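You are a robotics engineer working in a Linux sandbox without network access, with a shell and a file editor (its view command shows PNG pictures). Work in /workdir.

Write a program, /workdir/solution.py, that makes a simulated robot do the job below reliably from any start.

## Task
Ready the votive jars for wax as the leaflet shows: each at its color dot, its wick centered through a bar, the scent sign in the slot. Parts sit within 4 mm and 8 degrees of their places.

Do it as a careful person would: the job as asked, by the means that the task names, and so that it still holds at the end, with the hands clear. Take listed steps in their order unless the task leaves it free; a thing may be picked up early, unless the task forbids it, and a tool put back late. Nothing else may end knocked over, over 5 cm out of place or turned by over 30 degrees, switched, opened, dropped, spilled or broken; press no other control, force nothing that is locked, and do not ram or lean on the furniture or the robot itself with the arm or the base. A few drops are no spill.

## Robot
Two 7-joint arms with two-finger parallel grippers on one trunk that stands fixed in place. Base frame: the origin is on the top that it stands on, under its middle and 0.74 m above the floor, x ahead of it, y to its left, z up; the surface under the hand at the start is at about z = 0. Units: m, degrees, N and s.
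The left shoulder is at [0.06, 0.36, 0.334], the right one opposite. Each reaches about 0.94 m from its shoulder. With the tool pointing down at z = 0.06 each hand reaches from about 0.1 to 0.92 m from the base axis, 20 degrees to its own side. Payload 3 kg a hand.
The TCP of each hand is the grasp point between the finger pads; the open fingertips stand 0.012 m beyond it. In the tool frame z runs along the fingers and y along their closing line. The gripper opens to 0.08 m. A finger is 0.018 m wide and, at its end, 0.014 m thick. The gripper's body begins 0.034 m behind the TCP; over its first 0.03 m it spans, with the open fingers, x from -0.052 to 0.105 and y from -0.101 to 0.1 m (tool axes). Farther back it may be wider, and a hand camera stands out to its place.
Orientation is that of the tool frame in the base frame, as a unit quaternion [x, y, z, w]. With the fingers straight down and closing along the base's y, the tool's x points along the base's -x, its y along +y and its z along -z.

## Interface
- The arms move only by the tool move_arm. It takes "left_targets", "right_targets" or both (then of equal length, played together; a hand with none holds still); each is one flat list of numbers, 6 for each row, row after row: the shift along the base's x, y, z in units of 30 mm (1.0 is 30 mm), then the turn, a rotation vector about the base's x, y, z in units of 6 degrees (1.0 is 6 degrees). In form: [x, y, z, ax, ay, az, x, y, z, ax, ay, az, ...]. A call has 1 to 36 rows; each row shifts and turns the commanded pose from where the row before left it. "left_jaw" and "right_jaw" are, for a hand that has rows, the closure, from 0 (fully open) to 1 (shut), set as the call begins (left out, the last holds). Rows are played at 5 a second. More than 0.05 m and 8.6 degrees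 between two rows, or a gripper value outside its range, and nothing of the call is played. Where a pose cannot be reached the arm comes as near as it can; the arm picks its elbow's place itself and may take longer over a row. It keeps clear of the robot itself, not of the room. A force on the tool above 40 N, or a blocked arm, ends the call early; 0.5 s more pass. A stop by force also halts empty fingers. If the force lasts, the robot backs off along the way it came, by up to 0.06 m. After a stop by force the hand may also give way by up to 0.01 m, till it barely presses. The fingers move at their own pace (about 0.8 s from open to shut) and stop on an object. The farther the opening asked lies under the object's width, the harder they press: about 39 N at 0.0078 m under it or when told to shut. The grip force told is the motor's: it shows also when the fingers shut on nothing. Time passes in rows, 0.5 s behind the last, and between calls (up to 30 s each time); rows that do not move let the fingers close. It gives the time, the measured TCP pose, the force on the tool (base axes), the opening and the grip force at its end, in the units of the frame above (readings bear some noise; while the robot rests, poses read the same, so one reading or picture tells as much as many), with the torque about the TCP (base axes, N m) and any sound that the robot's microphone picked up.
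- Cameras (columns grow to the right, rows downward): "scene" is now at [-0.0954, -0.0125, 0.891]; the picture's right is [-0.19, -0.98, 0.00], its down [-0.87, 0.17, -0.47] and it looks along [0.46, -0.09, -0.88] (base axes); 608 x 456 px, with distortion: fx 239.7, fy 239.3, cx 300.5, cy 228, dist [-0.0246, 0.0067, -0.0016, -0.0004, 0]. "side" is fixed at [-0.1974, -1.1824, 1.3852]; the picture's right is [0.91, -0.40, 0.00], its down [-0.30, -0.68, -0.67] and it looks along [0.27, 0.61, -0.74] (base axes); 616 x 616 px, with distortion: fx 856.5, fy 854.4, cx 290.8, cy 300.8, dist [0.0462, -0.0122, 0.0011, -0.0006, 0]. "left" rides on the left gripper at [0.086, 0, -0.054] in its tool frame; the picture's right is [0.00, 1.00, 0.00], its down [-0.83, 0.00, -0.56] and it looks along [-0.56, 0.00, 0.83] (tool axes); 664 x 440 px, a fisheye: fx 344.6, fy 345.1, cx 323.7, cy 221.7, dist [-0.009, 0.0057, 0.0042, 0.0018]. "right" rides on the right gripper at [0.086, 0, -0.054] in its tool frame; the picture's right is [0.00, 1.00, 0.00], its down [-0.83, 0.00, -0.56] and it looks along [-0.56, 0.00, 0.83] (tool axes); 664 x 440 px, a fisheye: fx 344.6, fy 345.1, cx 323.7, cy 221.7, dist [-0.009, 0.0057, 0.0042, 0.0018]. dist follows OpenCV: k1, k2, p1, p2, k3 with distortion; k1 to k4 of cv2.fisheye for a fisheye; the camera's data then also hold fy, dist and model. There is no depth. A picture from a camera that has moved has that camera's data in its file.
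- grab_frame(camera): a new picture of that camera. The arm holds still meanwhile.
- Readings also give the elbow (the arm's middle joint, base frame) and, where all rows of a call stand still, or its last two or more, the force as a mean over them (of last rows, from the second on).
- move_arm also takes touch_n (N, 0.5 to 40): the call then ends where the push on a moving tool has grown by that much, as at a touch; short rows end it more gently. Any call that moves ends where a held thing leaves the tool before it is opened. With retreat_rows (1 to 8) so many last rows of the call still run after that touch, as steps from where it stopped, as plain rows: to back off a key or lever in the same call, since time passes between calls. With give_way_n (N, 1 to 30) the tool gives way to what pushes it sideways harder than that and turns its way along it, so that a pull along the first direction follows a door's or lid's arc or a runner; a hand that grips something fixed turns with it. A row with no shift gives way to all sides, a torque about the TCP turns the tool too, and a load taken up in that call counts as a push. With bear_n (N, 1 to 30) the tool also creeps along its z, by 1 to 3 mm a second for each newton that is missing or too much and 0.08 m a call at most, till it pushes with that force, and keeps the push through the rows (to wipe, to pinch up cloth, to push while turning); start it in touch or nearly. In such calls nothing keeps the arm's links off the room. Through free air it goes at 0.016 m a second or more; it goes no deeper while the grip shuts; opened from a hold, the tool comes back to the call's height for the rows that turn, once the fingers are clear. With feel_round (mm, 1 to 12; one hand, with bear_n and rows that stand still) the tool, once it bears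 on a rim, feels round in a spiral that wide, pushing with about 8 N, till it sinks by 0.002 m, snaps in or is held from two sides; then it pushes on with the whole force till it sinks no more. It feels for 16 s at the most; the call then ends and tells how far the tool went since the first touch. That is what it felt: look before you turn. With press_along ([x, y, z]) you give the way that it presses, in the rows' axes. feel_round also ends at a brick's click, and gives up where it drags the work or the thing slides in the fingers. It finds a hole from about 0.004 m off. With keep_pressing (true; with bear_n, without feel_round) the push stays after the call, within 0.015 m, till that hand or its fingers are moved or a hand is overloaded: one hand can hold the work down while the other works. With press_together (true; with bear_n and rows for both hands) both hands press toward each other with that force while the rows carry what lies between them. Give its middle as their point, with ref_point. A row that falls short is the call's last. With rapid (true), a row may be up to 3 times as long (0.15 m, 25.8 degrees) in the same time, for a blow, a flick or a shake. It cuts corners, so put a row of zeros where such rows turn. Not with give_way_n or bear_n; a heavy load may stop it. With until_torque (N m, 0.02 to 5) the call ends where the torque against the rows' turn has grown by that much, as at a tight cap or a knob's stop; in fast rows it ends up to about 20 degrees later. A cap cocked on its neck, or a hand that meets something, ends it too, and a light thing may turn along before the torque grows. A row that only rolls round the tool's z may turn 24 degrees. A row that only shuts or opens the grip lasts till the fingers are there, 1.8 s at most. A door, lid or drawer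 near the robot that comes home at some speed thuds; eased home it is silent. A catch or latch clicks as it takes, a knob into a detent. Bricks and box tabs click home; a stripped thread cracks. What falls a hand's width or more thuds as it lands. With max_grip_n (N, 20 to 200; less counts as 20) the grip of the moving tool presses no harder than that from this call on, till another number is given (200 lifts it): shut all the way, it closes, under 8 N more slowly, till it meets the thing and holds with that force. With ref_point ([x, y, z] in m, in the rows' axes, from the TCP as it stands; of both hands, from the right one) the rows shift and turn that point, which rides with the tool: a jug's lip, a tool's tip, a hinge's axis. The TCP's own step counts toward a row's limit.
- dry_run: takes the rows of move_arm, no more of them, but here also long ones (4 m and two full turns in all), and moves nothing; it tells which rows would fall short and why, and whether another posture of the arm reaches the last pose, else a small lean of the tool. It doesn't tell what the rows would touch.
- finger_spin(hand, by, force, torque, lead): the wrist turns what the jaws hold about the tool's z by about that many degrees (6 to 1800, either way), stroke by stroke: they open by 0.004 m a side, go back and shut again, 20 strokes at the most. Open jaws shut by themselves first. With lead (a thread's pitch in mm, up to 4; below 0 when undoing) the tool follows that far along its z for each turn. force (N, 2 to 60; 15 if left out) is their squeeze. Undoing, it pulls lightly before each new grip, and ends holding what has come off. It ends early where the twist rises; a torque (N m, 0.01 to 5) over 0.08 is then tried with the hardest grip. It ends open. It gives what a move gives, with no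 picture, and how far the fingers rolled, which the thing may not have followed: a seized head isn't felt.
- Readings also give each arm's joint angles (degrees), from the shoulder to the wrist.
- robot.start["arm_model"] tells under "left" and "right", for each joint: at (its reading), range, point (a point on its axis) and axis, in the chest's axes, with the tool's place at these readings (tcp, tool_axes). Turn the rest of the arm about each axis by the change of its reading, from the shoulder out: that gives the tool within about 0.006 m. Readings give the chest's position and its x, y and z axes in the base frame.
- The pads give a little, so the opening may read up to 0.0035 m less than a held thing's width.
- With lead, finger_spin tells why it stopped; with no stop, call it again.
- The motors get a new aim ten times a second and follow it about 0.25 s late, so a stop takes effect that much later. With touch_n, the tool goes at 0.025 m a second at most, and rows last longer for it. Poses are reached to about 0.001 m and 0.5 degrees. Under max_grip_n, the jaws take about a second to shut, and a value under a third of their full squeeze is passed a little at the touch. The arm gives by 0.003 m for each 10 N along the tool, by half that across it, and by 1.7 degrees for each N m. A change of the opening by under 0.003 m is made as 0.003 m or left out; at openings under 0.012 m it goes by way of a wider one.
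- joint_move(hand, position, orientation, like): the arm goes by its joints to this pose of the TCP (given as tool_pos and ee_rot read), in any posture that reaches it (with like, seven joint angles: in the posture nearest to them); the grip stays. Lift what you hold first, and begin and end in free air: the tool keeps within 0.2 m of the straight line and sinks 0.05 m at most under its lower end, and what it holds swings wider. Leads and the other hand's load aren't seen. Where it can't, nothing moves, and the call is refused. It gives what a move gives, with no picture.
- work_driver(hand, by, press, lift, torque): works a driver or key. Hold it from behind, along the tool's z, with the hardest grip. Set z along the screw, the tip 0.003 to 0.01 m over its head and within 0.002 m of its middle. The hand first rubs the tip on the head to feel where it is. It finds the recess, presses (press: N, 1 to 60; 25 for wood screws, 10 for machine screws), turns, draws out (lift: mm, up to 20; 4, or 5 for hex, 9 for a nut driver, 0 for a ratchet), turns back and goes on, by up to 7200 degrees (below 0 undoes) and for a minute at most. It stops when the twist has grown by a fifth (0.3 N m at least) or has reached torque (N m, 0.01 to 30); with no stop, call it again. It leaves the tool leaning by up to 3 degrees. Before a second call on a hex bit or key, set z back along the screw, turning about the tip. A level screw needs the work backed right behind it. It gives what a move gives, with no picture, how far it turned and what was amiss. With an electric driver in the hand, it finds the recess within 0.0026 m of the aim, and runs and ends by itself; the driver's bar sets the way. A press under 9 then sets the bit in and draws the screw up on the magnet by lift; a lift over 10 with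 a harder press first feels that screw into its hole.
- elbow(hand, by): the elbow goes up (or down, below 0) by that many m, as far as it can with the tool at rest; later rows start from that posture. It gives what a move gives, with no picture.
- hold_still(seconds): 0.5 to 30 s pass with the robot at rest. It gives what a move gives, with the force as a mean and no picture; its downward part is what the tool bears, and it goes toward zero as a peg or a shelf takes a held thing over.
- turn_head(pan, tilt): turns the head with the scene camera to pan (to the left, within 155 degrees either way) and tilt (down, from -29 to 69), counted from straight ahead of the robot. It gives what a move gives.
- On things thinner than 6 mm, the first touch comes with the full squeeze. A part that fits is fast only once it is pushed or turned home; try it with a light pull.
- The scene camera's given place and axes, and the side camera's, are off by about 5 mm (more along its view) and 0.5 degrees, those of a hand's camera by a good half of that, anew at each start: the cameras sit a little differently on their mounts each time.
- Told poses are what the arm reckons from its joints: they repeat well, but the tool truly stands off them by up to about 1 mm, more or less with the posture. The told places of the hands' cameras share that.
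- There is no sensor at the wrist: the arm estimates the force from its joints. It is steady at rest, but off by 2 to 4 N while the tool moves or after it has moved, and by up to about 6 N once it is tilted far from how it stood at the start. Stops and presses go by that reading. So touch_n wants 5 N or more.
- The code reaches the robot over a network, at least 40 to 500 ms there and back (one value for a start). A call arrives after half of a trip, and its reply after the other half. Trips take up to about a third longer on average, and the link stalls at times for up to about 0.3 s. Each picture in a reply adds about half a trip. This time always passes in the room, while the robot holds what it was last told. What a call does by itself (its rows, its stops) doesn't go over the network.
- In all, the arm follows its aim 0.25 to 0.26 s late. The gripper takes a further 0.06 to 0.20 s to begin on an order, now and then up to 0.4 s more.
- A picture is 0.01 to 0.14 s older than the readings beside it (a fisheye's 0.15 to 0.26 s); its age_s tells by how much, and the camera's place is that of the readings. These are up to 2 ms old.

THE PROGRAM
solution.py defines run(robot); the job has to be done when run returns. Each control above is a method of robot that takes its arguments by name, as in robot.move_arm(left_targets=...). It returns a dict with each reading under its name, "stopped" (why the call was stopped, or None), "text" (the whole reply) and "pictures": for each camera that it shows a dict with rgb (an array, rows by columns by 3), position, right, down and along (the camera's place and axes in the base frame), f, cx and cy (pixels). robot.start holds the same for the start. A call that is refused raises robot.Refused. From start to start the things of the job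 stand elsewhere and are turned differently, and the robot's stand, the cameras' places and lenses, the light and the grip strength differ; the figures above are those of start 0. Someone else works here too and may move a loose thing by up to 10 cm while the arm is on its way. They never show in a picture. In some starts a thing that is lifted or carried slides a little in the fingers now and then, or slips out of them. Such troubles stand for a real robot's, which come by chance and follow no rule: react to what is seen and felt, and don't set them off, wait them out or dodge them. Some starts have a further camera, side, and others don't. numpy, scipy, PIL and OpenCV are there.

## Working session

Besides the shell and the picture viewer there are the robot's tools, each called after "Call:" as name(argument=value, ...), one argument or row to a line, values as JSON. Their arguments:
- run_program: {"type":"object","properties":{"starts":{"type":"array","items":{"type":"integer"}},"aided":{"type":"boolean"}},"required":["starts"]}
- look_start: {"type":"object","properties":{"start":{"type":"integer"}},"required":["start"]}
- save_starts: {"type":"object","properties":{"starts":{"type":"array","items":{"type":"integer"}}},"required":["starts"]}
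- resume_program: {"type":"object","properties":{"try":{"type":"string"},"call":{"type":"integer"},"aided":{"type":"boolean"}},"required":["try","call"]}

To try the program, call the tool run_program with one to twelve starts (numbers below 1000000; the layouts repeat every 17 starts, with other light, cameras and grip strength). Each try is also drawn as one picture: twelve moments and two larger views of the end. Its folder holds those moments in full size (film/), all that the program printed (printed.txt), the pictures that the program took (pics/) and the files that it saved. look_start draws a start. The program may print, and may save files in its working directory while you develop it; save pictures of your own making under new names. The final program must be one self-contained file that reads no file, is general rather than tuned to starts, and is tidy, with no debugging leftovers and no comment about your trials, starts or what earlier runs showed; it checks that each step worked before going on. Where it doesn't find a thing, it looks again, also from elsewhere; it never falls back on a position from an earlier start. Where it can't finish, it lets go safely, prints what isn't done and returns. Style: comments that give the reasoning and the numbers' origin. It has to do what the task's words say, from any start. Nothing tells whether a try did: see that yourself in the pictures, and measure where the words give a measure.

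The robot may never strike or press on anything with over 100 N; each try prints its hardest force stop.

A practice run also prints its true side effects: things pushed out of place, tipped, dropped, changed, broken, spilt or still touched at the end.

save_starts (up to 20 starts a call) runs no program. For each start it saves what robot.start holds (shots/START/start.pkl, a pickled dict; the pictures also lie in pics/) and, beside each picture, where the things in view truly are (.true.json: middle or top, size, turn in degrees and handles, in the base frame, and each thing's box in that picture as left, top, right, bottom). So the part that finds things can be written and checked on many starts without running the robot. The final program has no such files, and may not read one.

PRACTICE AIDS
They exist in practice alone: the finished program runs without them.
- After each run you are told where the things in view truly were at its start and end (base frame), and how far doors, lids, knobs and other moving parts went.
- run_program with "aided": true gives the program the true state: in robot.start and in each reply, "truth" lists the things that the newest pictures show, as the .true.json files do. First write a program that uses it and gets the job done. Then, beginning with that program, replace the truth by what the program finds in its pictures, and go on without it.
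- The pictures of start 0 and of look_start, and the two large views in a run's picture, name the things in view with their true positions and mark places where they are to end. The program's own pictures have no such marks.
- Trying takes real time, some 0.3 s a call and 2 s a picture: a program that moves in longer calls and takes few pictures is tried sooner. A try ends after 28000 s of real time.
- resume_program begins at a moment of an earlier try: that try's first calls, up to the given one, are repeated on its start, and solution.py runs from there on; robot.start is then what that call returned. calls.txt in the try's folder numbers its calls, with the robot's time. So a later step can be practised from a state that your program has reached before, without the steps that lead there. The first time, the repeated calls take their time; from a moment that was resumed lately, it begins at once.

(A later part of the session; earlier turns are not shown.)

```bash
cd /workdir; cat src/40_vision.py
```

```text
# ----------------------------------------------------------------------------
# Seeing. A thing is first sought by its colour, then its outline is fitted to edges.
# ----------------------------------------------------------------------------

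def camera_pose(picture):
    left, _, right = np.linalg.svd(np.array([picture[k] for k in ("right", "down", "along")]).T)
    return pose_of(picture["position"], left @ right)


def ramp(values, low, high):
    return np.clip((values - low) / (high - low), 0, 1)


def colour_maps(image):
    """How much each pixel looks like each material, in a picture where the tray is white.

    Hues are shares of the brightness, so shade changes little. Measured (red, yellow):
    table (0.10, 0.05), bars (0.07, 0.09), amber (0.20, 0.18), green (-0.26, 0.19),
    blue (-0.10, -0.28); the table has a third of the tray's brightness.
    """
    total = image.sum(2) + 0.05
    red, yellow = (image[..., 0] - image[..., 1]) / total, (image[..., 1] - image[..., 2]) / total
    warm, bright = red + yellow, total / 3
    maps = {"amber": ramp(warm, 0.22, 0.30) * ramp(yellow, 0.09, 0.13) * ramp(red, 0.11, 0.15),
            "green": ramp(-red, 0.04, 0.10) * ramp(yellow, 0.0, 0.05) * ramp(-warm, -0.14, -0.08),
            "blue": ramp(-yellow, 0.05, 0.13) * ramp(-warm, 0.10, 0.18),
            "tan": (ramp(yellow - 0.6 * red, 0.012, 0.04) * ramp(red, 0.02, 0.045)
                    * ramp(-red, -0.17, -0.13) * ramp(bright, 0.2, 0.35)),
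            "cream": ramp(-np.hypot(red, yellow), -0.10, -0.06) * ramp(bright, 0.48, 0.62),
            "dark": (ramp(-np.hypot(red + 0.015, yellow + 0.025), -0.09, -0.05)
                     * ramp(-bright, -0.46, -0.36)),
            "olive": ramp(-red, 0.01, 0.04) * ramp(yellow, 0.11, 0.16) * ramp(warm, 0.03, 0.08)}
    # A thin wick is told from the table's sheen by being lighter than what lies round it.
    # Before the tray, which is as light, it only stands out as a thin line.
    blue, greyish = image[..., 2], ramp(-np.hypot(red, yellow), -0.14, -0.09)
    around, beside = (cv2.medianBlur(np.clip(blue * 160, 0, 255).astype(np.uint8), width) / 160
                      for width in (61, 15))
    maps["pale"] = greyish * ramp(blue - np.minimum(around, 0.45), 0.08, 0.2)
    maps["thin"] = greyish * ramp(np.abs(blue - beside), 0.04, 0.12) * ramp(blue, 0.3, 0.42)
    maps["dot"] = np.maximum.reduce([maps[colour] for colour in COLOURS])
    return {name: values.astype(np.float32) for name, values in maps.items()}


def sample(image, pixels):
    flat = np.asarray(pixels, np.float32).reshape(-1, 2)
    rows = np.pad(flat, ((0, -len(flat) % 256 or 256), (0, 0))).reshape(-1, 256, 2)
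    values = cv2.remap(image, rows, None, cv2.INTER_LINEAR, borderMode=cv2.BORDER_REPLICATE)
    return values.reshape(-1, *image.shape[2:])[:len(flat)].reshape(pixels.shape[:-1]
                                                                    + image.shape[2:])


def silhouette(outline, eyes):
    """Which edge points show from which eye, and their outward directions across the view."""
    rays = outline[:, POINT] - eyes[:, None]
    facing = [(rays * outline[:, face]).sum(2) < 0 for face in (FACE, OTHER_FACE)]
    # An edge that runs toward the eye crowds all its points into a few pixels.
    crosswise = np.abs((unit(rays) * outline[:, TANGENT]).sum(2)) < 0.95
    eye, edge = np.nonzero((facing[0] != facing[1]) & crosswise)
    outward = unit(np.cross(outline[edge, TANGENT], rays[eye, edge]))
    return eye, edge, outward * np.sign((outward * outline[edge, OUTWARD]).sum(1))[:, None]


class Camera:
    """What is learnt about a hand's camera during the job."""

    def __init__(self):
        self.mount_error = np.eye(4)    # from the told pose to the true one
        self.white = None               # the tray's colour in its pictures


class View:
    """One fisheye picture, with the robot's solids as they stood when it was taken."""

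    def __init__(self, picture, camera, screens):
        self.picture, self.camera, self.screens = picture, camera, screens
        self.told = camera_pose(picture)
        self.focal = np.array([picture["f"], picture["fy"]])
        self.centre = np.array([picture["cx"], picture["cy"]])
        self.size = np.array(picture["rgb"].shape[1::-1])
        # The lens as a table from the angle off the axis to the radius in the picture.
        self.angles = np.linspace(0, 1.4, 700)
        self.radii = self.angles * np.polyval([*picture["dist"][::-1], 1], self.angles ** 2)
        self.grid = np.stack(np.meshgrid(*[np.arange(0, n, 4) for n in self.size]), -1)
        self.free = ~self.covered(screens)
        rgb = picture["rgb"].astype(np.float32)
        if camera.white is None:
            camera.white = self._tray_colour(rgb)
        self.image = cv2.GaussianBlur(rgb / camera.white, (0, 0), 0.7)
        self.maps = colour_maps(self.image)

    def _tray_colour(self, rgb):
        """Tray and leaflet are the lightest things on the table."""
        points = self.on_level(self.grid, 0)
        colours = rgb[::4, ::4][self.free & within_table(points) & (np.abs(points[..., 1]) < 0.45)]
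        lightness = colours.min(1)
        return np.median(colours[lightness > 0.9 * np.percentile(lightness, 96)], 0)

    @property
    def pose(self):
        return self.told @ self.camera.mount_error

    def to_pixels(self, local):
        side = np.hypot(local[..., 0], local[..., 1]) + 1e-12
        radius = np.interp(np.arctan2(side, local[..., 2]), self.angles, self.radii)
        return self.centre + self.focal * local[..., :2] * (radius / side)[..., None]

    def to_rays(self, pixels):
        offsets = (pixels - self.centre) / self.focal
        angle = np.interp(norm(offsets), self.radii, self.angles)[..., None]
        return np.concatenate([unit(offsets) * np.sin(angle), np.cos(angle)], -1)

    def project(self, points):
        return self.to_pixels(apply(inverse(self.pose), points))

    def on_level(self, pixels, z):
        pose = self.pose
        rays = self.to_rays(pixels) @ pose[:3, :3].T
        return pose[:3, 3] + rays * ((z - pose[2, 3]) / np.minimum(rays[..., 2:], -1e-3))

    def inside(self, pixels, margin=4):
        # The picture's corners lie outside the lens's circle.
        return (((pixels > margin) & (pixels < self.size - 1 - margin)).all(-1)
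                & (norm((pixels - self.centre) / self.focal) < 1.08))

    def hidden(self, points, solids):
        return hidden_from(self.pose[:3, 3], points, solids)

    def covered(self, solids):
        """Every fourth pixel: whether one of the solids stands before the table there."""
        points = self.on_level(self.grid, 0).reshape(-1, 3)
        return self.hidden(points, solids).reshape(self.grid.shape[:2])

    def find_edges(self, shape, pose, reach, solids):
        """Seeks the picture's edge within reach (pixels) of each visible point of the outline."""
        relative = inverse(self.pose) @ pose
        _, edge, outward = silhouette(shape.outline, inverse(relative)[None, :3, 3])
        outline = shape.outline[edge]
        pixels = self.to_pixels(apply(relative, outline[:, POINT]))
        own = placed(shape.solids, pose, -0.0006)
        seen = self.inside(pixels) & ~self.hidden(apply(pose, outline[:, POINT]),
                                                  self.screens + solids + own)
        outline, outward, pixels = outline[seen], outward[seen], pixels[seen]
        across = unit(self.to_pixels(apply(relative, outline[:, POINT] + 1e-4 * outward)) - pixels)
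        offsets = np.arange(-reach - 3, reach + 3.1, 0.5)
        line = pixels[:, None] + offsets[:, None] * across[:, None]
        sideways = across[:, None, ::-1] * (1.2, -1.2)
        profile = sum(sample(self.image, line + i * sideways) for i in (-1, 0, 1)) / 3
        likeness = sample(self.maps[shape.colour], line)
        # Slope and colour step at each offset within reach, and one more on either side.
        slope = norm(profile[:, 7:-3] - profile[:, 3:-7])
        inner = np.maximum.reduce([likeness[:, i:i - 10] for i in (0, 2, 4)])
        step = (inner - likeness[:, 10:])[:, 1:-1]
        before, here, after = slope[:, :-2], slope[:, 1:-1], slope[:, 2:]
        offsets = offsets[6:-6]
        # The grain of the pictures makes slopes up to about 0.03.
        merit = ((here >= before) & (here > after) & (here > 0.03)) * here / (here + 0.06)
        merit = merit * np.clip(0.5 + step * (outline[:, INSET, 2:] > 0), 0.25, None)
        best = (merit * np.exp(-(offsets / reach) ** 2)).argmax(1)
        pick = np.arange(len(best)), best
        # A parabola through the steepest sample and its neighbours places the edge between them.
        bend = np.minimum((before - 2 * here + after)[pick], -1e-9)
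        offset = offsets[best] + 0.25 * (before - after)[pick] / bend
        found = merit[pick] > 0.05
        rays = self.to_rays(pixels + offset[:, None] * across)
        normals = unit(np.cross(outline[:, TANGENT] @ relative[:3, :3].T, rays))
        normals *= np.sign((normals @ relative[:3, :3] * outward).sum(1))[:, None]
        inner, outer = [sample(self.maps[shape.colour], self.to_pixels(apply(
            relative, outline[:, POINT] + outward * by))) for by in (-outline[:, INSET, 2:], 0.003)]
        return Edges(outline[found, POINT], normals[found], offset[found], len(outline),
                     (inner - outer)[outline[:, INSET, 2] > 0])


class Patches:
    """Where a view shows a colour, apart from what the robot and the known solids cover."""

    def __init__(self, view, colour, solids):
        self.view, self.likeness = view, view.maps[colour]
        self.free = (view.free & ~view.covered(placed(solids, np.eye(4), 0.002))).astype(np.float32)
        # The blurred rim of a known thing must not pass for a thin one.
        clear = np.pad(cv2.resize(self.free, None, fx=4, fy=4)[1:, 1:] > 0.99, (0, 1))
        self.unclaimed = self.likeness * clear[:view.size[1], :view.size[0]]
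        self._grown = {}

    def shows(self, pixels):
        return self.view.inside(pixels) & (sample(self.free, pixels / 4) > 0.9)

    def grown(self, radius):
        if radius not in self._grown:
            disc = cv2.getStructuringElement(cv2.MORPH_ELLIPSE, (2 * radius + 1,) * 2)
            self._grown[radius] = cv2.dilate(self.unclaimed, disc)
        return self._grown[radius]

    def match(self, shape, poses, slack):
        """For each pose, the summed step of colour across the outline, and the points seen.

        With slack, the outline may be off by about that much.
        """
        outline, view = shape.outline[shape.outline[:, INSET, 2] > 0][::3], self.view
        relative = inverse(view.pose) @ poses
        eyes = -np.einsum("nji,nj->ni", relative[:, :3, :3], relative[:, :3, 3])
        which, edge, outward = silhouette(outline, eyes)
        points = np.einsum("nij,nj->ni", relative[which, :3, :3], outline[edge, POINT])
        points += relative[which, :3, 3]
        outward = np.einsum("nij,nj->ni", relative[which, :3, :3], outward)
        inner = view.to_pixels(points - outward * outline[edge, INSET, 2:])
        outer = view.to_pixels(points + outward * (0.002 + slack))
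        grow = round(view.focal[0] * slack / np.median(norm(relative[:, :3, 3])))
        seen = self.shows(outer)
        step = (sample(self.grown(grow), inner) - sample(self.likeness, outer)) * seen
        return np.bincount(which, step, len(poses)), np.bincount(which, seen, len(poses))


# Points of a shape, the planes through the camera in which the picture shows them, how far
# (pixels) from where they were expected, how many were sought, and the steps of colour there.
Edges = collections.namedtuple("Edges", "points normals offsets sought steps")
# A fitted pose, the share of its visible outline that lies on edges, the mean step of
# colour across it, and how many points of it were visible.
Fit = collections.namedtuple("Fit", "pose sharp colour points")


def within_table(points):
    """The part of the table that the arms can work on."""
    return (points[..., 0] > -0.03) & (points[..., 0] < 0.72) & (np.abs(points[..., 1]) < 0.85)


def fit_outline(shape, pose, views, solids, slack, frame=None, reaches=(5, 3, 2, 2), camera=None):
    """Least squares of the outline against the views' edges.

    slack holds what is expected of the pose's error: three shifts (m) and three turns
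    (degrees) in the given frame. With camera, that camera's mount is fitted too.
    """
    frame = shift(*apply(pose, shape.middle)) if frame is None else frame
    # After the pose come the pixels by which blur and glare make the thing look larger all
    # round, and the mount, which is told to about 4 mm and half a degree.
    spread = np.r_[slack[:3], np.radians(slack[3:]), 0.5, [0.004] * 3, np.radians([0.5] * 3)]
    count = 13 if camera else 7
    total = np.zeros(13)
    if camera:
        total[7:] = np.r_[camera.mount_error[:3, 3],
                          Rotation.from_matrix(camera.mount_error[:3, :3]).as_rotvec()]
    for reach in reaches:
        found = [view.find_edges(shape, pose, reach, solids) for view in views]
        for _ in range(3):
            matrix, vector = np.diag(spread ** -2.0), -total / spread ** 2
            for view, edges in zip(views, found):
                local = apply(inverse(view.pose) @ pose, edges.points)
                normals = edges.normals * (view.focal[0] / norm(local))[:, None]
                misses = (normals * local).sum(1) + total[6]
                to_frame = inverse(frame) @ view.pose
                turned = normals @ to_frame[:3, :3].T
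                slopes = np.c_[turned, np.cross(apply(to_frame, local), turned),
                               np.ones(len(local)), -normals, -np.cross(local, normals)]
                slopes[:, 7:] *= view.camera is camera
                # Neighbouring edge points err together, so each counts as good to a pixel.
                weights = 1 / (1 + (misses / (0.3 * reach)) ** 2)
                matrix += slopes.T @ (slopes * weights[:, None])
                vector -= slopes.T @ (misses * weights)
            step = np.linalg.solve(matrix[:count, :count], vector[:count])
            total[:count] += step
            pose = frame @ nudge(step) @ inverse(frame) @ pose
            if camera:
                camera.mount_error = nudge(total[7:])
    return rate(shape, pose, views, solids)


def rate(shape, pose, views, solids):
    found = [view.find_edges(shape, pose, 2, solids) for view in views]
    sought = sum(edges.sought for edges in found)
    offsets = np.concatenate([edges.offsets for edges in found])
    # Blur and glare may make it look larger or smaller all round, by about half a pixel.
    bias = np.clip(offsets.sum() / (len(offsets) + 1), -0.5, 0.5)
    sharp = (np.abs(offsets - bias) < 1.2).sum() / max(sought, 1)
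    steps = np.concatenate([edges.steps for edges in found])
    return Fit(pose, sharp, steps.sum() / max(len(steps), 1), sought)


def colour_scores(shape, poses, patches, slack):
    steps, counts = np.hstack([np.sum([each.match(shape, part, slack) for each in patches], 0)
                               for part in np.array_split(poses, 1 + len(poses) // 3000)])
    # A pose that shows little should not win by a few lucky points.
    return steps / (counts + 3 + 3 * len(patches))


def shaken(shape, poses, slack, random):
    """The poses, each shifted and turned about its middle at random by about slack."""
    steps, result = random.normal(size=(len(poses), 6)) * slack, poses.copy()
    turns = Rotation.from_rotvec(steps[:, 3:], degrees=True).as_matrix()
    result[:, :3, :3] = turns @ poses[:, :3, :3]
    result[:, :3, 3] += steps[:, :3] + (poses - result)[:, :3, :3] @ shape.middle
    return result


def climb(shape, poses, patches, slack, crowd=150):
    """The best match in colour near the given poses, by ever closer random trials."""
    # Colour doesn't tell a millimetre, so what is known that well is left as it is.
    random, slack = np.random.default_rng(0), slack * (slack > 0.001)
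    for scale in (1, 0.6, 0.35, 0.2, 0.1):
        parents = poses[random.integers(len(poses), size=crowd)]
        trials = np.concatenate([poses, shaken(shape, parents, slack * scale, random)])
        scores = colour_scores(shape, trials, patches, min(0.006, max(slack[:3]) * scale / 2))
        poses = trials[np.argsort(-scores)[:6]]
    return poses[0]


def quality(fit):
    """A thing in plain view gets 1.0 to 1.4, an outline laid at random about 0.5."""
    return fit.sharp + fit.colour / 2


def evidence(fit):
    """Grows with the length of outline explained."""
    return fit.points * (quality(fit) - 0.5)


def is_sure(fit):
    """Before the cream tray, glass and wicks make hardly any step of colour.

    The fewer points show, the better they have to fit.
    """
    return fit.points > 3 and max(quality(fit), fit.sharp) > 0.74 + 1 / (fit.points + 1)


def is_gone(fit):
    """Stray edges meet up to a third of the outline of a thing that isn't there."""
    return fit.sharp < 0.4


def likeliest(expected, other):
    """The expected fit, unless the other one is clearly better and shows about as much."""
    better = quality(other) > quality(expected) + 0.1 and other.points > 0.6 * expected.points
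    return other if better else expected


def follow(shape, pose, views, solids, slack):
    """Fits a shape that is expected near a pose."""
    patches = [Patches(view, shape.colour, []) for view in views]
    return likeliest(*(fit_outline(shape, start, views, solids, slack, reaches=(8, 5, 3, 2))
                       for start in (pose, climb(shape, pose[None], patches, slack))))


def fit_held(shape, expected, tool, view, solids):
    """Fits a held thing. Between the pads it can only slide and turn about the closing line."""
    firm = [fit_outline(shape, expected, [view], solids,
                        np.array([5e-4, 0.001, 5e-4, 0.5, 0.5, 0.5]), tool, (reach, 3, 2))
            for reach in (3, 7)]
    slides = [tool @ turn("y", angle) @ inverse(tool) for angle in (0, -4, 4, -9, 9)]
    slides += [shift(z=-0.004) @ slide for slide in slides[:3]]
    slides += [shift(*x * tool[:3, 0]) for x in (-0.003, 0.003)]
    slid = [fit_outline(shape, slide @ expected, [view], solids,
                        np.array([0.002, 0.001, 0.002, 0.5, 4, 0.5]), tool, reaches=(7, 4, 3, 2))
            for slide in slides]
    # Most of the outline would slide along itself; what runs along the closing line tells.
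    telling = copy.copy(shape)
    telling.outline = shape.outline[np.abs(
        shape.outline[:, TANGENT] @ expected[:3, :3].T @ tool[:3, 1]) > 0.7]

    def merit(fit):
        part = rate(telling, fit.pose, [view], solids)
        distance, angle = shape.error(fit.pose, expected)
        return (quality(fit) + part.sharp * part.points / (part.points + 2)
                - 20 * distance - angle / 60)

    firm, best = max(firm, key=merit), max(slid, key=merit)
    if merit(best) > merit(firm) + 0.1: note('held?', firm, round(merit(firm),2), best, round(merit(best),2))
    has_slid = is_sure(best) and best.points >= 15 and merit(best) > merit(firm) + 0.15
    return best if has_slid else firm


def flat_slack(shape, pose, shift_by, turn_by):
    """The slack of a thing that lies on a level top, whose height the arm tells to 1 mm."""
    stands = shape.is_round and abs(pose[2, 2]) > 0.9
    return np.array([shift_by, shift_by, 0.0007, 0.1, 0.1, 0.01 if stands else turn_by])


def at_height_of(pose, fit):
    """A top's height is known better than it is seen: small changes would only add up."""
    rise = (fit.pose - pose)[2, 3]
    return fit._replace(pose=shift(z=-rise) @ fit.pose) if abs(rise) < 0.002 else fit


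def candidates_at_rest(shape, rest, patches, level, area):
    """Poses of a shape in one of its rests, wherever the views show the colour of its spot."""
    spot, places = rest.spot + level * UP, []
    for each in patches:
        view = each.view
        width = 1 + round(view.focal[0] * shape.spot_size / (view.pose[2, 3] - spot[2]))
        small = cv2.morphologyEx(each.unclaimed, cv2.MORPH_TOPHAT, np.ones((width, width)))
        places.append(view.on_level(np.argwhere(small > 0.5)[:, ::-1], spot[2]))
    places, cell = np.vstack(places), max(0.005, shape.spot_size / 10)
    places = np.unique((places[area(places), :2] / cell).round(), axis=0) * cell
    places, votes = np.c_[places, np.full(len(places), spot[2])], 0
    # Most of the views that show a place have to show the colour there.
    for each in patches:
        pixels = each.view.project(places)
        votes += each.shows(pixels) * (sample(each.grown(4), pixels) - 0.5)
    spun = np.array([turn("z", yaw) @ shift(-spot[0], -spot[1], level) @ rest.pose
                     for yaw in range(0, rest.period or 1, 15)])
    poses = np.repeat(spun[None], (votes > 0).sum(), 0)
    poses[:, :, :2, 3] += places[votes > 0, None, :2]
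    return poses.reshape(-1, 4, 4)


def settled(shape, flat, views, solids):
    """The level fit, unless it is poor, the thing touches another, and a leaning fit is better."""
    if (flat.sharp > 0.8 or len(views) < 2
            or clearance(flat.pose[None], shape.solids, solids, 0.01)[0] > 0.006):
        return flat
    about, fits = shift(*apply(flat.pose, shape.middle)), []
    for tilt in [np.eye(4)] + [shift(z=0.002) @ turn(axis, angle)
                               for axis in "xy" for angle in (-10, 10)]:
        fits.append(fit_outline(shape, about @ tilt @ inverse(about) @ flat.pose, views, solids,
                                np.array([0.003] * 3 + [6, 6, 3]), reaches=(8, 5, 3, 2)))
    return likeliest(flat, max(fits, key=quality))


def best_fit_near(shape, poses, rests, scores, patches, solids):
    """Tries each way of lying among the poses, the usual one first, and each end for end."""
    views, fits = [each.view for each in patches], []
    reach = max(0.004, shape.spot_size / 15)
    for index in range(len(shape.rests)):
        own = np.where(rests == index, scores, -1)
        best = [poses[i] for i in np.argsort(-own)[:12] if own[i] > 0.5 * scores.max()]
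        trials = []
        for pose in best[:1] + [pose for pose in best if apart(pose, best[0])[1] > 60][:1]:
            slack = flat_slack(shape, pose, reach, 8)
            trials.append(fit_outline(shape, climb(shape, pose[None], patches, slack, crowd=60),
                                      views, solids, slack))
        if trials:
            fit = at_height_of(best[0], max(trials, key=evidence))
            may_lean = shape.grips and quality(fit) > 0.6
            fits.append(settled(shape, fit, views, solids) if may_lean else fit)
    return functools.reduce(likeliest, fits)


def search(shape, views, solids, count=1, level=0.0, area=within_table):
    """Up to count fits of a shape at rest on a level top, apart from the known solids."""
    spots = [Patches(view, shape.spot_colour, solids) for view in views]
    groups = [candidates_at_rest(shape, rest, spots, level, area) for rest in shape.rests]
    rests = np.repeat(np.arange(len(groups)), [len(group) for group in groups])
    poses, plain, doubtful, scores = np.concatenate(groups), [], [], None
    for _ in range(count + 3):
        if scores is None and len(poses):
            patches = [Patches(view, shape.colour, solids) for view in views]
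            scores = colour_scores(shape, poses, patches, max(0.004, shape.spot_size / 20))
            poses, rests, scores = (values[scores > 0.2] for values in (poses, rests, scores))
        if not len(poses):
            break
        # Poses that overlap the best one are rivals for the same patch of colour.
        frames = poses @ shape.solids[0].pose
        best = frames[scores.argmax()]
        near = clearance(poses, shape.solids[:1], placed(shape.solids[:1], poses[scores.argmax()]),
                         0.02) < 0.012
        keep = ~near | (norm((frames - best)[:, :3, 3]) > 0.02)
        fit = best_fit_near(shape, poses[near], rests[near], scores[near], patches, solids)
        poses, rests, scores = poses[keep], rests[keep], scores[keep]
        if quality(fit) > 1:
            # What it covers is spoken for, so the other poses are scored anew.
            plain.append(fit)
            solids, scores = solids + placed(shape.solids, fit.pose), None
        elif is_sure(fit) and fit.colour > 0.1 and fit.points >= 15:
            doubtful.append(fit)
    # A doubtful fit counts only if it has a place and a colour of its own.
    found = sorted(plain, key=evidence, reverse=True)
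    for fit in sorted(doubtful, key=evidence, reverse=True):
        patches = [Patches(view, shape.colour, solids) for view in views]
        if colour_scores(shape, fit.pose[None], patches, 0.002)[0] > 0.2 and all(
                clearance(fit.pose[None], shape.solids, placed(shape.solids, other.pose), 0.01)[0]
                > -0.001 for other in found):
            found.append(fit)
            solids = solids + placed(shape.solids, fit.pose)
    return found[:count]


def candidates_anyhow(shape, patches, solids, centre):
    """Poses, in any attitude near a point, that fill room where the views agree on the colour."""
    cell, random = 0.004, np.random.default_rng(0)
    corner, counts = np.r_[centre[:2] - 0.18, 0.002], np.array([90, 90, 30])
    points, votes = corner + cell * np.indices(counts).reshape(3, -1).T, 0
    for each in patches:
        pixels = each.view.project(points)
        seen = each.shows(pixels) & ~each.view.hidden(points, solids)
        votes += seen * (2 * sample(each.grown(3), pixels) - 1)
    anchors, votes = points[votes > 1.2], votes.reshape(counts)
    if not len(anchors):
        return np.zeros((0, 4, 4))
    core = np.vstack([apply(solid.pose, solid.samples) for solid in shape.solids])
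    core = shape.middle + 0.9 * (core[::max(1, len(core) // 20)] - shape.middle)

    def score(poses):
        cells = ((apply(poses, core) - corner) / cell).round().astype(int)
        within = cells.clip(0, counts - 1)
        return np.where((cells == within).all(2), votes[tuple(within.T)].T, -1).mean(1)

    poses = np.tile(np.eye(4), (60000, 1, 1))
    poses[:, :3, :3] = Rotation.from_quat(random.normal(size=(len(poses), 4))).as_matrix()
    poses[:, :3, 3] = random.choice(anchors, len(poses)) - np.einsum(
        "nij,nj->ni", poses[:, :3, :3], random.choice(core, len(poses)))
    poses = poses[np.argsort(-score(poses))[:400]]
    for scale in (1, 1, 0.6, 0.6, 0.3, 0.3):
        slack = scale * np.array([0.005] * 3 + [10] * 3)
        trials = np.array([poses] + [shaken(shape, poses, slack, random) for _ in range(30)])
        poses = trials[np.argmax([score(each) for each in trials], 0), np.arange(len(poses))]
    return poses[np.argsort(-score(poses))]


def search_anyhow(shape, views, solids, masks, centre):
    """The best fit, if any, of a shape that has fallen on or against other things near a point.

    Colour is disregarded where one of the masks (solids) shows.
    """
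    if shape is WICK:
        shape = copy.copy(shape)
        shape.colour = "thin"
    patches = [Patches(view, shape.colour, masks) for view in views]
    slack, random, fits = np.array([0.003] * 3 + [5] * 3), np.random.default_rng(0), []

    def fitted(pose):
        return fit_outline(shape, pose, views, solids, slack, reaches=(8, 5, 3, 2))

    def touches(pose, play):
        return clearance(pose[None], shape.solids, solids, 0.02)[0] < play

    poses = list(candidates_anyhow(shape, patches, solids, centre))
    while poses and len(fits) < 16:
        first = poses[0]
        if touches(first, 0.008):
            fits.append(fitted(climb(shape, first[None], patches, slack, crowd=60)))
        poses = [pose for pose in poses if np.any(np.greater(shape.error(pose, first), (0.01, 20)))]
    # Colour tells where it is better than which way round, so the edges have the last word.
    flips = [shift(*shape.middle) @ turn(axis, angle) @ shift(*-shape.middle)
             for axis in "xy" for angle in range(45, 360, 45)]
    for _ in range(3 if fits else 0):
        fits += map(fitted, max(fits, key=evidence).pose @ flips)
        copies = np.array([max(fits, key=evidence).pose] * 16)
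        fits += map(fitted, shaken(shape, copies, slack, random))
    fits = [fit for fit in fits if is_sure(fit) and fit.points > 40 and touches(fit.pose, 0.004)]
    return sorted(fits, key=evidence)[-1:]


def sprig_up(pose, views, solids):
    """The sign's outline is the same upside down, but its green sprig is in the upper half."""
    sprig = [(x, 0, z) for x in (-0.005, 0, 0.005) for z in np.arange(0.036, 0.055, 0.003)]

    def greenness(trial):
        points = apply(trial, sprig)
        return sum(sample(view.maps["green"], view.project(points))
                   @ ~view.hidden(points, solids + view.screens) for view in views)

    return max((pose, pose @ shift(z=SIGN_HEIGHT) @ turn("y", 180)), key=greenness)
```

```bash
cd /workdir; cat src/50_arm.py
```

```text
# ----------------------------------------------------------------------------
# Moving an arm
# ----------------------------------------------------------------------------

class Trouble(Exception):
    """A step did not work; the message tells what was seen or felt."""


class NoWay(Trouble):
    """No free way was found, and nothing has moved."""


TRAVEL_GAP = 0.016      # kept from everything in free air: pose errors and cut corners
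ROW_LENGTH, ROW_TURN = 0.04, 8.0        # a row may have 0.05 m and 8.6 degrees
HOVER = 0.05            # this far back from a grip, the fingertips are clear of the thing
PARTS_HEIGHT = 0.12     # no part reaches higher, even a wick that stands on the tray
TOUCH = 9               # N: well over the 2 to 4 N by which the force of a moving arm is off
SHIFT_UNIT, TURN_UNIT, MOST_ROWS = 0.03, 6.0, 36


def rows_between(poses):
    shifts = np.diff(poses[:, :3, 3], axis=0) / SHIFT_UNIT
    turns = Rotation.from_matrix(poses[1:, :3, :3] @ poses[:-1, :3, :3].transpose(0, 2, 1))
    return np.hstack([shifts, turns.as_rotvec(degrees=True) / TURN_UNIT])


def straight(start, goal, step):
    """Poses on the straight line, both ends included."""
    distance, angle = apart(start, goal)
    shares = np.linspace(0, 1, 1 + max(1, math.ceil(max(distance / step, angle / ROW_TURN))))
    spin = Rotation.from_matrix(goal[:3, :3] @ start[:3, :3].T).as_rotvec()
    poses = np.tile(start, (len(shares), 1, 1))
    poses[:, :3, :3] = Rotation.from_rotvec(np.outer(shares, spin)).as_matrix() @ start[:3, :3]
    poses[:, :3, 3] += np.outer(shares, goal[:3, 3] - start[:3, 3])
    return poses


class Arm:
    def __init__(self, bench, hand):
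        self.bench, self.hand = bench, hand
        start = bench.robot.start
        told = start["arm_model"][hand]
        self.model = ArmModel(told, start["chest position"])
        self.pose = pose_of(self.model.chest + told["tcp"],
                            Rotation.from_matrix(np.array(told["tool_axes"]).T).as_matrix())
        self.mount = inverse(self.pose) @ camera_pose(start["pictures"][hand])
        self.camera = Camera()
        self.load, self.grip = None, None   # what is held, and its pose in the tool frame
        self.width, self.source = 0.0, None     # the width held, and where the load stood
        self.way_out = None                 # from among things, the pose in free air
        self.at_rest = True
        self.parked_solids = []

    def reading(self, name):
        return self.bench.readings[f"{self.hand}_{name}"]

    @property
    def opening(self):
        return self.reading("opening")

    def holds(self):
        """The pads give a little, and empty fingers read about 0."""
        return max(self.width - 0.0035, 0.001) < self.opening < self.width + 0.002

    def own_solids(self):
        links = self.model.links(self.reading("joint angles"))
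        return links + placed(HAND_BODY + fingers(self.opening), self.pose)

    def carried(self):
        load = placed(self.load.shape.solids, self.grip) if self.load else []
        return HAND_BODY + fingers(self.opening) + load

    def judge(self, poses, carried, obstacles, enough=0.03):
        """Ease and least gap of arm, hand and load at each pose."""
        ease, gaps = self.model.room(poses, obstacles, enough)
        hand = clearance(poses, carried, obstacles + self.model.pedestal, enough)
        return ease, np.minimum(gaps, hand)

    def grade(self, poses, opening, obstacles, rise, planning=True):
        """What it costs to work at each pose: infinite where it can't be done.

        An empty hand comes and goes along its fingers; a load goes straight up or down by rise.
        A plan keeps some room in reserve, since a thing is never held just as planned.
        """
        # Fingers at most 80 degrees from straight down, closing within 28 degrees of level.
        down, least_ease, least_gap = (0.17, 0.05, 0.003) if planning else (0.07, -0.1, 0.0005)
        costs = np.where((-poses[:, 2, 2] > down) & (np.abs(poses[:, 2, 1]) < 0.47), 0, np.inf)
        for up, back in ((0, 0), (0, HOVER), (rise, 0), (0, HOVER / 2), (rise / 2, 0)):
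            index = np.flatnonzero(np.isfinite(costs))
            if not len(index):
                break
            trial = shift(z=up) @ poses[index] @ shift(z=-back)
            ease, gaps = self.judge(trial, HAND_BODY, obstacles, 0.02)
            tips = clearance(trial, fingers(opening), obstacles, 0.005)
            cost = (1.5 * (1 - ease) ** 2 + 2.5 * (1 - gaps / 0.02) ** 2
                    + 0.5 * (1 - tips / 0.005) ** 2)
            cost[(ease < least_ease) | (gaps < least_gap) | (tips < least_gap - 0.0023)] = np.inf
            costs[index] = np.maximum(costs[index], cost)
        return costs

    # Ways are planned in (radius, azimuth, height, yaw against the azimuth, pitch, roll)
    # about the shoulder. A line in these goes round the pedestal and winds no joint up.

    def _polar(self, pose):
        x, y, z, yaw, pitch, roll = states_of(pose)[0]
        offset = (x, y) - self.model.shoulder[:2]
        azimuth = heading(offset)
        return np.array([norm(offset), azimuth, z, wrap(yaw - azimuth), pitch, roll])

    def _poses(self, polar):
        radius, azimuth, z, yaw, pitch, roll = np.atleast_2d(polar).T
        x = self.model.shoulder[0] + radius * np.cos(np.radians(azimuth))
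        y = self.model.shoulder[1] + radius * np.sin(np.radians(azimuth))
        return tool_poses(np.stack([x, y, z, yaw + azimuth, pitch, roll], 1))

    @staticmethod
    def _extent(a, b):
        """Upper bounds of the tool's travel and turn between polar states."""
        step = b - a
        arc = np.maximum(a[..., 0], b[..., 0]) * np.radians(step[..., 1])
        return (np.sqrt(step[..., 0] ** 2 + arc ** 2 + step[..., 2] ** 2),
                np.hypot(step[..., 1] + step[..., 3], step[..., 4]) + np.abs(step[..., 5]))

    def _leg(self, a, b, step, angle):
        travel, turning = self._extent(a, b)
        return self._poses(np.linspace(a, b, 1 + max(1, math.ceil(max(travel / step,
                                                                      turning / angle)))))

    def route(self, start, goal, carried, obstacles):
        """The shortest free chain of polar states over a few likely ones, or None."""
        ends = np.array([self._polar(start), self._polar(goal)])
        nodes = list(ends)
        for height in (0.07, 0.11, 0.15, 0.2, 0.27, 0.36, 0.46):
            for radius, azimuth, z, yaw, pitch, roll in ends:
                if height > z - 0.02:
                    nodes += [(radius, azimuth, height, yaw, pitch, roll),
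                              (np.clip(radius, 0.36, 0.5), azimuth, height, yaw, pitch / 2, 0)]
            middle = ends.mean(0)
            nodes += [(radius, middle[1], height, middle[3], middle[4], 0)
                      for radius in (0.28, 0.38, 0.5)]
        nodes = np.array(nodes, float)
        end_poses = self._poses(ends)
        end_ease, end_gaps = self.judge(end_poses, carried, obstacles)
        if end_ease[1] < -0.1 or end_gaps[1] < 0:
            return None

        def is_free(poses):
            # Either end may be tighter than free air; the demand grows away from it.
            away = norm(poses[:, None, :3, 3] - end_poses[:, :3, 3])
            ease, gaps = self.judge(poses, carried, obstacles, TRAVEL_GAP)
            return ((gaps >= np.minimum(TRAVEL_GAP, (end_gaps - 0.002 + away / 8).min(1)))
                    & (ease >= np.minimum(0.1, (end_ease - 0.1 + away).min(1))))

        nodes = np.vstack([ends, nodes[2:][is_free(self._poses(nodes[2:]))]])
        travel, turning = self._extent(nodes[:, None], nodes[None])
        costs = np.hypot(travel, turning * ROW_LENGTH / ROW_TURN / 2) + 0.02
        proven = set()
        for _ in range(120):
            totals, before = dijkstra(costs, indices=0, return_predecessors=True)
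            if np.isinf(totals[1]):
                break
            chain = [1]
            while chain[0]:
                chain.insert(0, before[chain[0]])
            for leg in zip(chain, chain[1:]):
                if leg not in proven and not is_free(self._leg(*nodes[list(leg)], 0.015, 6)).all():
                    costs[leg] = costs[leg[::-1]] = np.inf
                    break
                proven.add(leg)
            else:
                return nodes[chain]
        return None

    def reaches(self, poses):
        """Asks the robot whether it could follow these poses from where it stands."""
        keep = np.unique(np.linspace(0, len(poses) - 1, MOST_ROWS).round().astype(int))
        rows = rows_between(np.concatenate([[self.pose], poses[keep]]))
        reply = self.bench.robot.dry_run(**{f"{self.hand}_targets": rows.ravel().tolist()})
        return not any("fall short" in key for key in reply)

    def play(self, rows, **options):
        """Plays rows; returns why the robot stopped early, if it did."""
        stopped = None
        for first in range(0, len(rows), MOST_ROWS):
            part = np.ravel(rows[first:first + MOST_ROWS]).tolist()
            self.at_rest = False
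            self.bench.readings = self.bench.robot.move_arm(**{f"{self.hand}_targets": part},
                                                            **options)
            self.pose = pose_of(self.reading("tool_pos"),
                                Rotation.from_quat(self.reading("ee_rot")).as_matrix())
            stopped = self.bench.readings["stopped"]
            if stopped:
                break
        return stopped

    def slide(self, goal, step=0.02, **options):
        """Goes straight to a pose; returns why it stopped early, if it did."""
        return self.play(rows_between(straight(self.pose, goal, step)), **options)

    def feel_down(self, poses):
        """Goes gently through poses till something stops it; tells whether nothing did."""
        for pose in poses:
            stopped = self.slide(pose, 0.002, touch_n=TOUCH)
            note('down', np.round((self.pose - poses[-1])[:3, 3] * 1000, 1), stopped and stopped[:20], self.reading('wrist_force'))
            # A call that ends just short of the touch force leaves the arm bent by 2 to 3 mm.
            if stopped or (self.pose - pose)[2, 3] > 0.002:
                return False
        return True

    def come_out(self):
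        if self.way_out is not None:
            self.slide(self.way_out, 0.012)
            self.way_out = None

    def rise_clear(self):
        """Goes straight up till the hand is above anything that may stand on the table."""
        self.come_out()
        lowest = min(apply(self.pose @ solid.pose, solid.samples)[:, 2].min() - solid.pad
                     for solid in self.carried())
        if lowest < PARTS_HEIGHT + TRAVEL_GAP:
            self.slide(shift(z=PARTS_HEIGHT + TRAVEL_GAP - lowest) @ self.pose)

    def travel(self, goal, opening=None):
        """Goes to a pose through free air, with the empty fingers going to an opening."""
        self.come_out()
        carried = self.carried() + (fingers(opening) if opening is not None else [])
        chain = self.route(self.pose, goal, carried, self.bench.obstacles(self))
        if chain is None:
            raise NoWay(f"the {self.hand} hand has no free way")
        # Each leg repeats the pose before it: that row of rest keeps the corner sharp.
        step = ROW_LENGTH * (0.7 if self.load else 1)
        poses = np.concatenate([self._leg(a, b, step, ROW_TURN) for a, b in zip(chain, chain[1:])])
        if not self.reaches(poses[1:]):
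            raise NoWay(f"the {self.hand} arm would fall short")
        stopped = self.play(rows_between(poses), **({} if opening is None else self.jaw(opening)))
        distance, angle = apart(self.pose, goal)
        if stopped or distance > 0.008 or angle > 3:
            raise Trouble(f"the {self.hand} hand ended {1000 * distance:.0f} mm and "
                          f"{angle:.0f} degrees off its goal ({stopped or 'no stop'})")

    def jaw(self, opening):
        return {f"{self.hand}_jaw": float(np.clip(1 - opening / FULL_OPENING, 0, 1))}

    def set_fingers(self, opening, **options):
        """The rows of rest cover the gripper's delay and its slow, force-limited closing."""
        self.play(np.zeros((7 if opening == 0 else 3, 6)), **self.jaw(opening), **options)

    def look(self):
        """A picture at rest. It is up to 0.26 s old, and the arm as much behind its aim."""
        if not self.at_rest:
            self.bench.readings = self.bench.robot.hold_still(seconds=0.5)
            self.at_rest = True
        picture = self.bench.robot.grab_frame(camera=self.hand)["pictures"][self.hand]
        # The camera's place is told more finely than the tool's.
        self.pose = camera_pose(picture) @ inverse(self.mount)
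        other = self.bench.other(self)
        screens = placed(HAND_BODY[:3] + fingers(self.opening), self.pose, 0.001)
        screens += self.model.links(self.reading("joint angles"))
        screens += placed(other.own_solids(), np.eye(4), 0.002)
        screens += placed(self.model.pedestal + other.model.pedestal + HEAD_POST, np.eye(4), 0.006)
        return View(picture, self.camera, screens)

    def pose_to_see(self, point, distance, yaw, pitch):
        """The tool's pose that shows a point in the open upper part of the picture."""
        pose = tool_poses((0, 0, 0, yaw, pitch, 0))[0]
        seen = apply(pose @ self.mount, distance * unit(np.array([0, -0.1, 1])))
        return shift(*point - seen) @ pose

    @property
    def parking_pose(self):
        """High in front of the shoulder, so that the other arm passes below."""
        return tool_poses((*self.model.shoulder[:2] + (0.30, 0), 0.52, 0, 30, 0))[0]

    @property
    def is_parked(self):
        return apart(self.pose, self.parking_pose)[0] < 0.02

    def park(self):
        if not self.is_parked:
            self.travel(self.parking_pose)
        self.parked_solids = self.own_solids()
```

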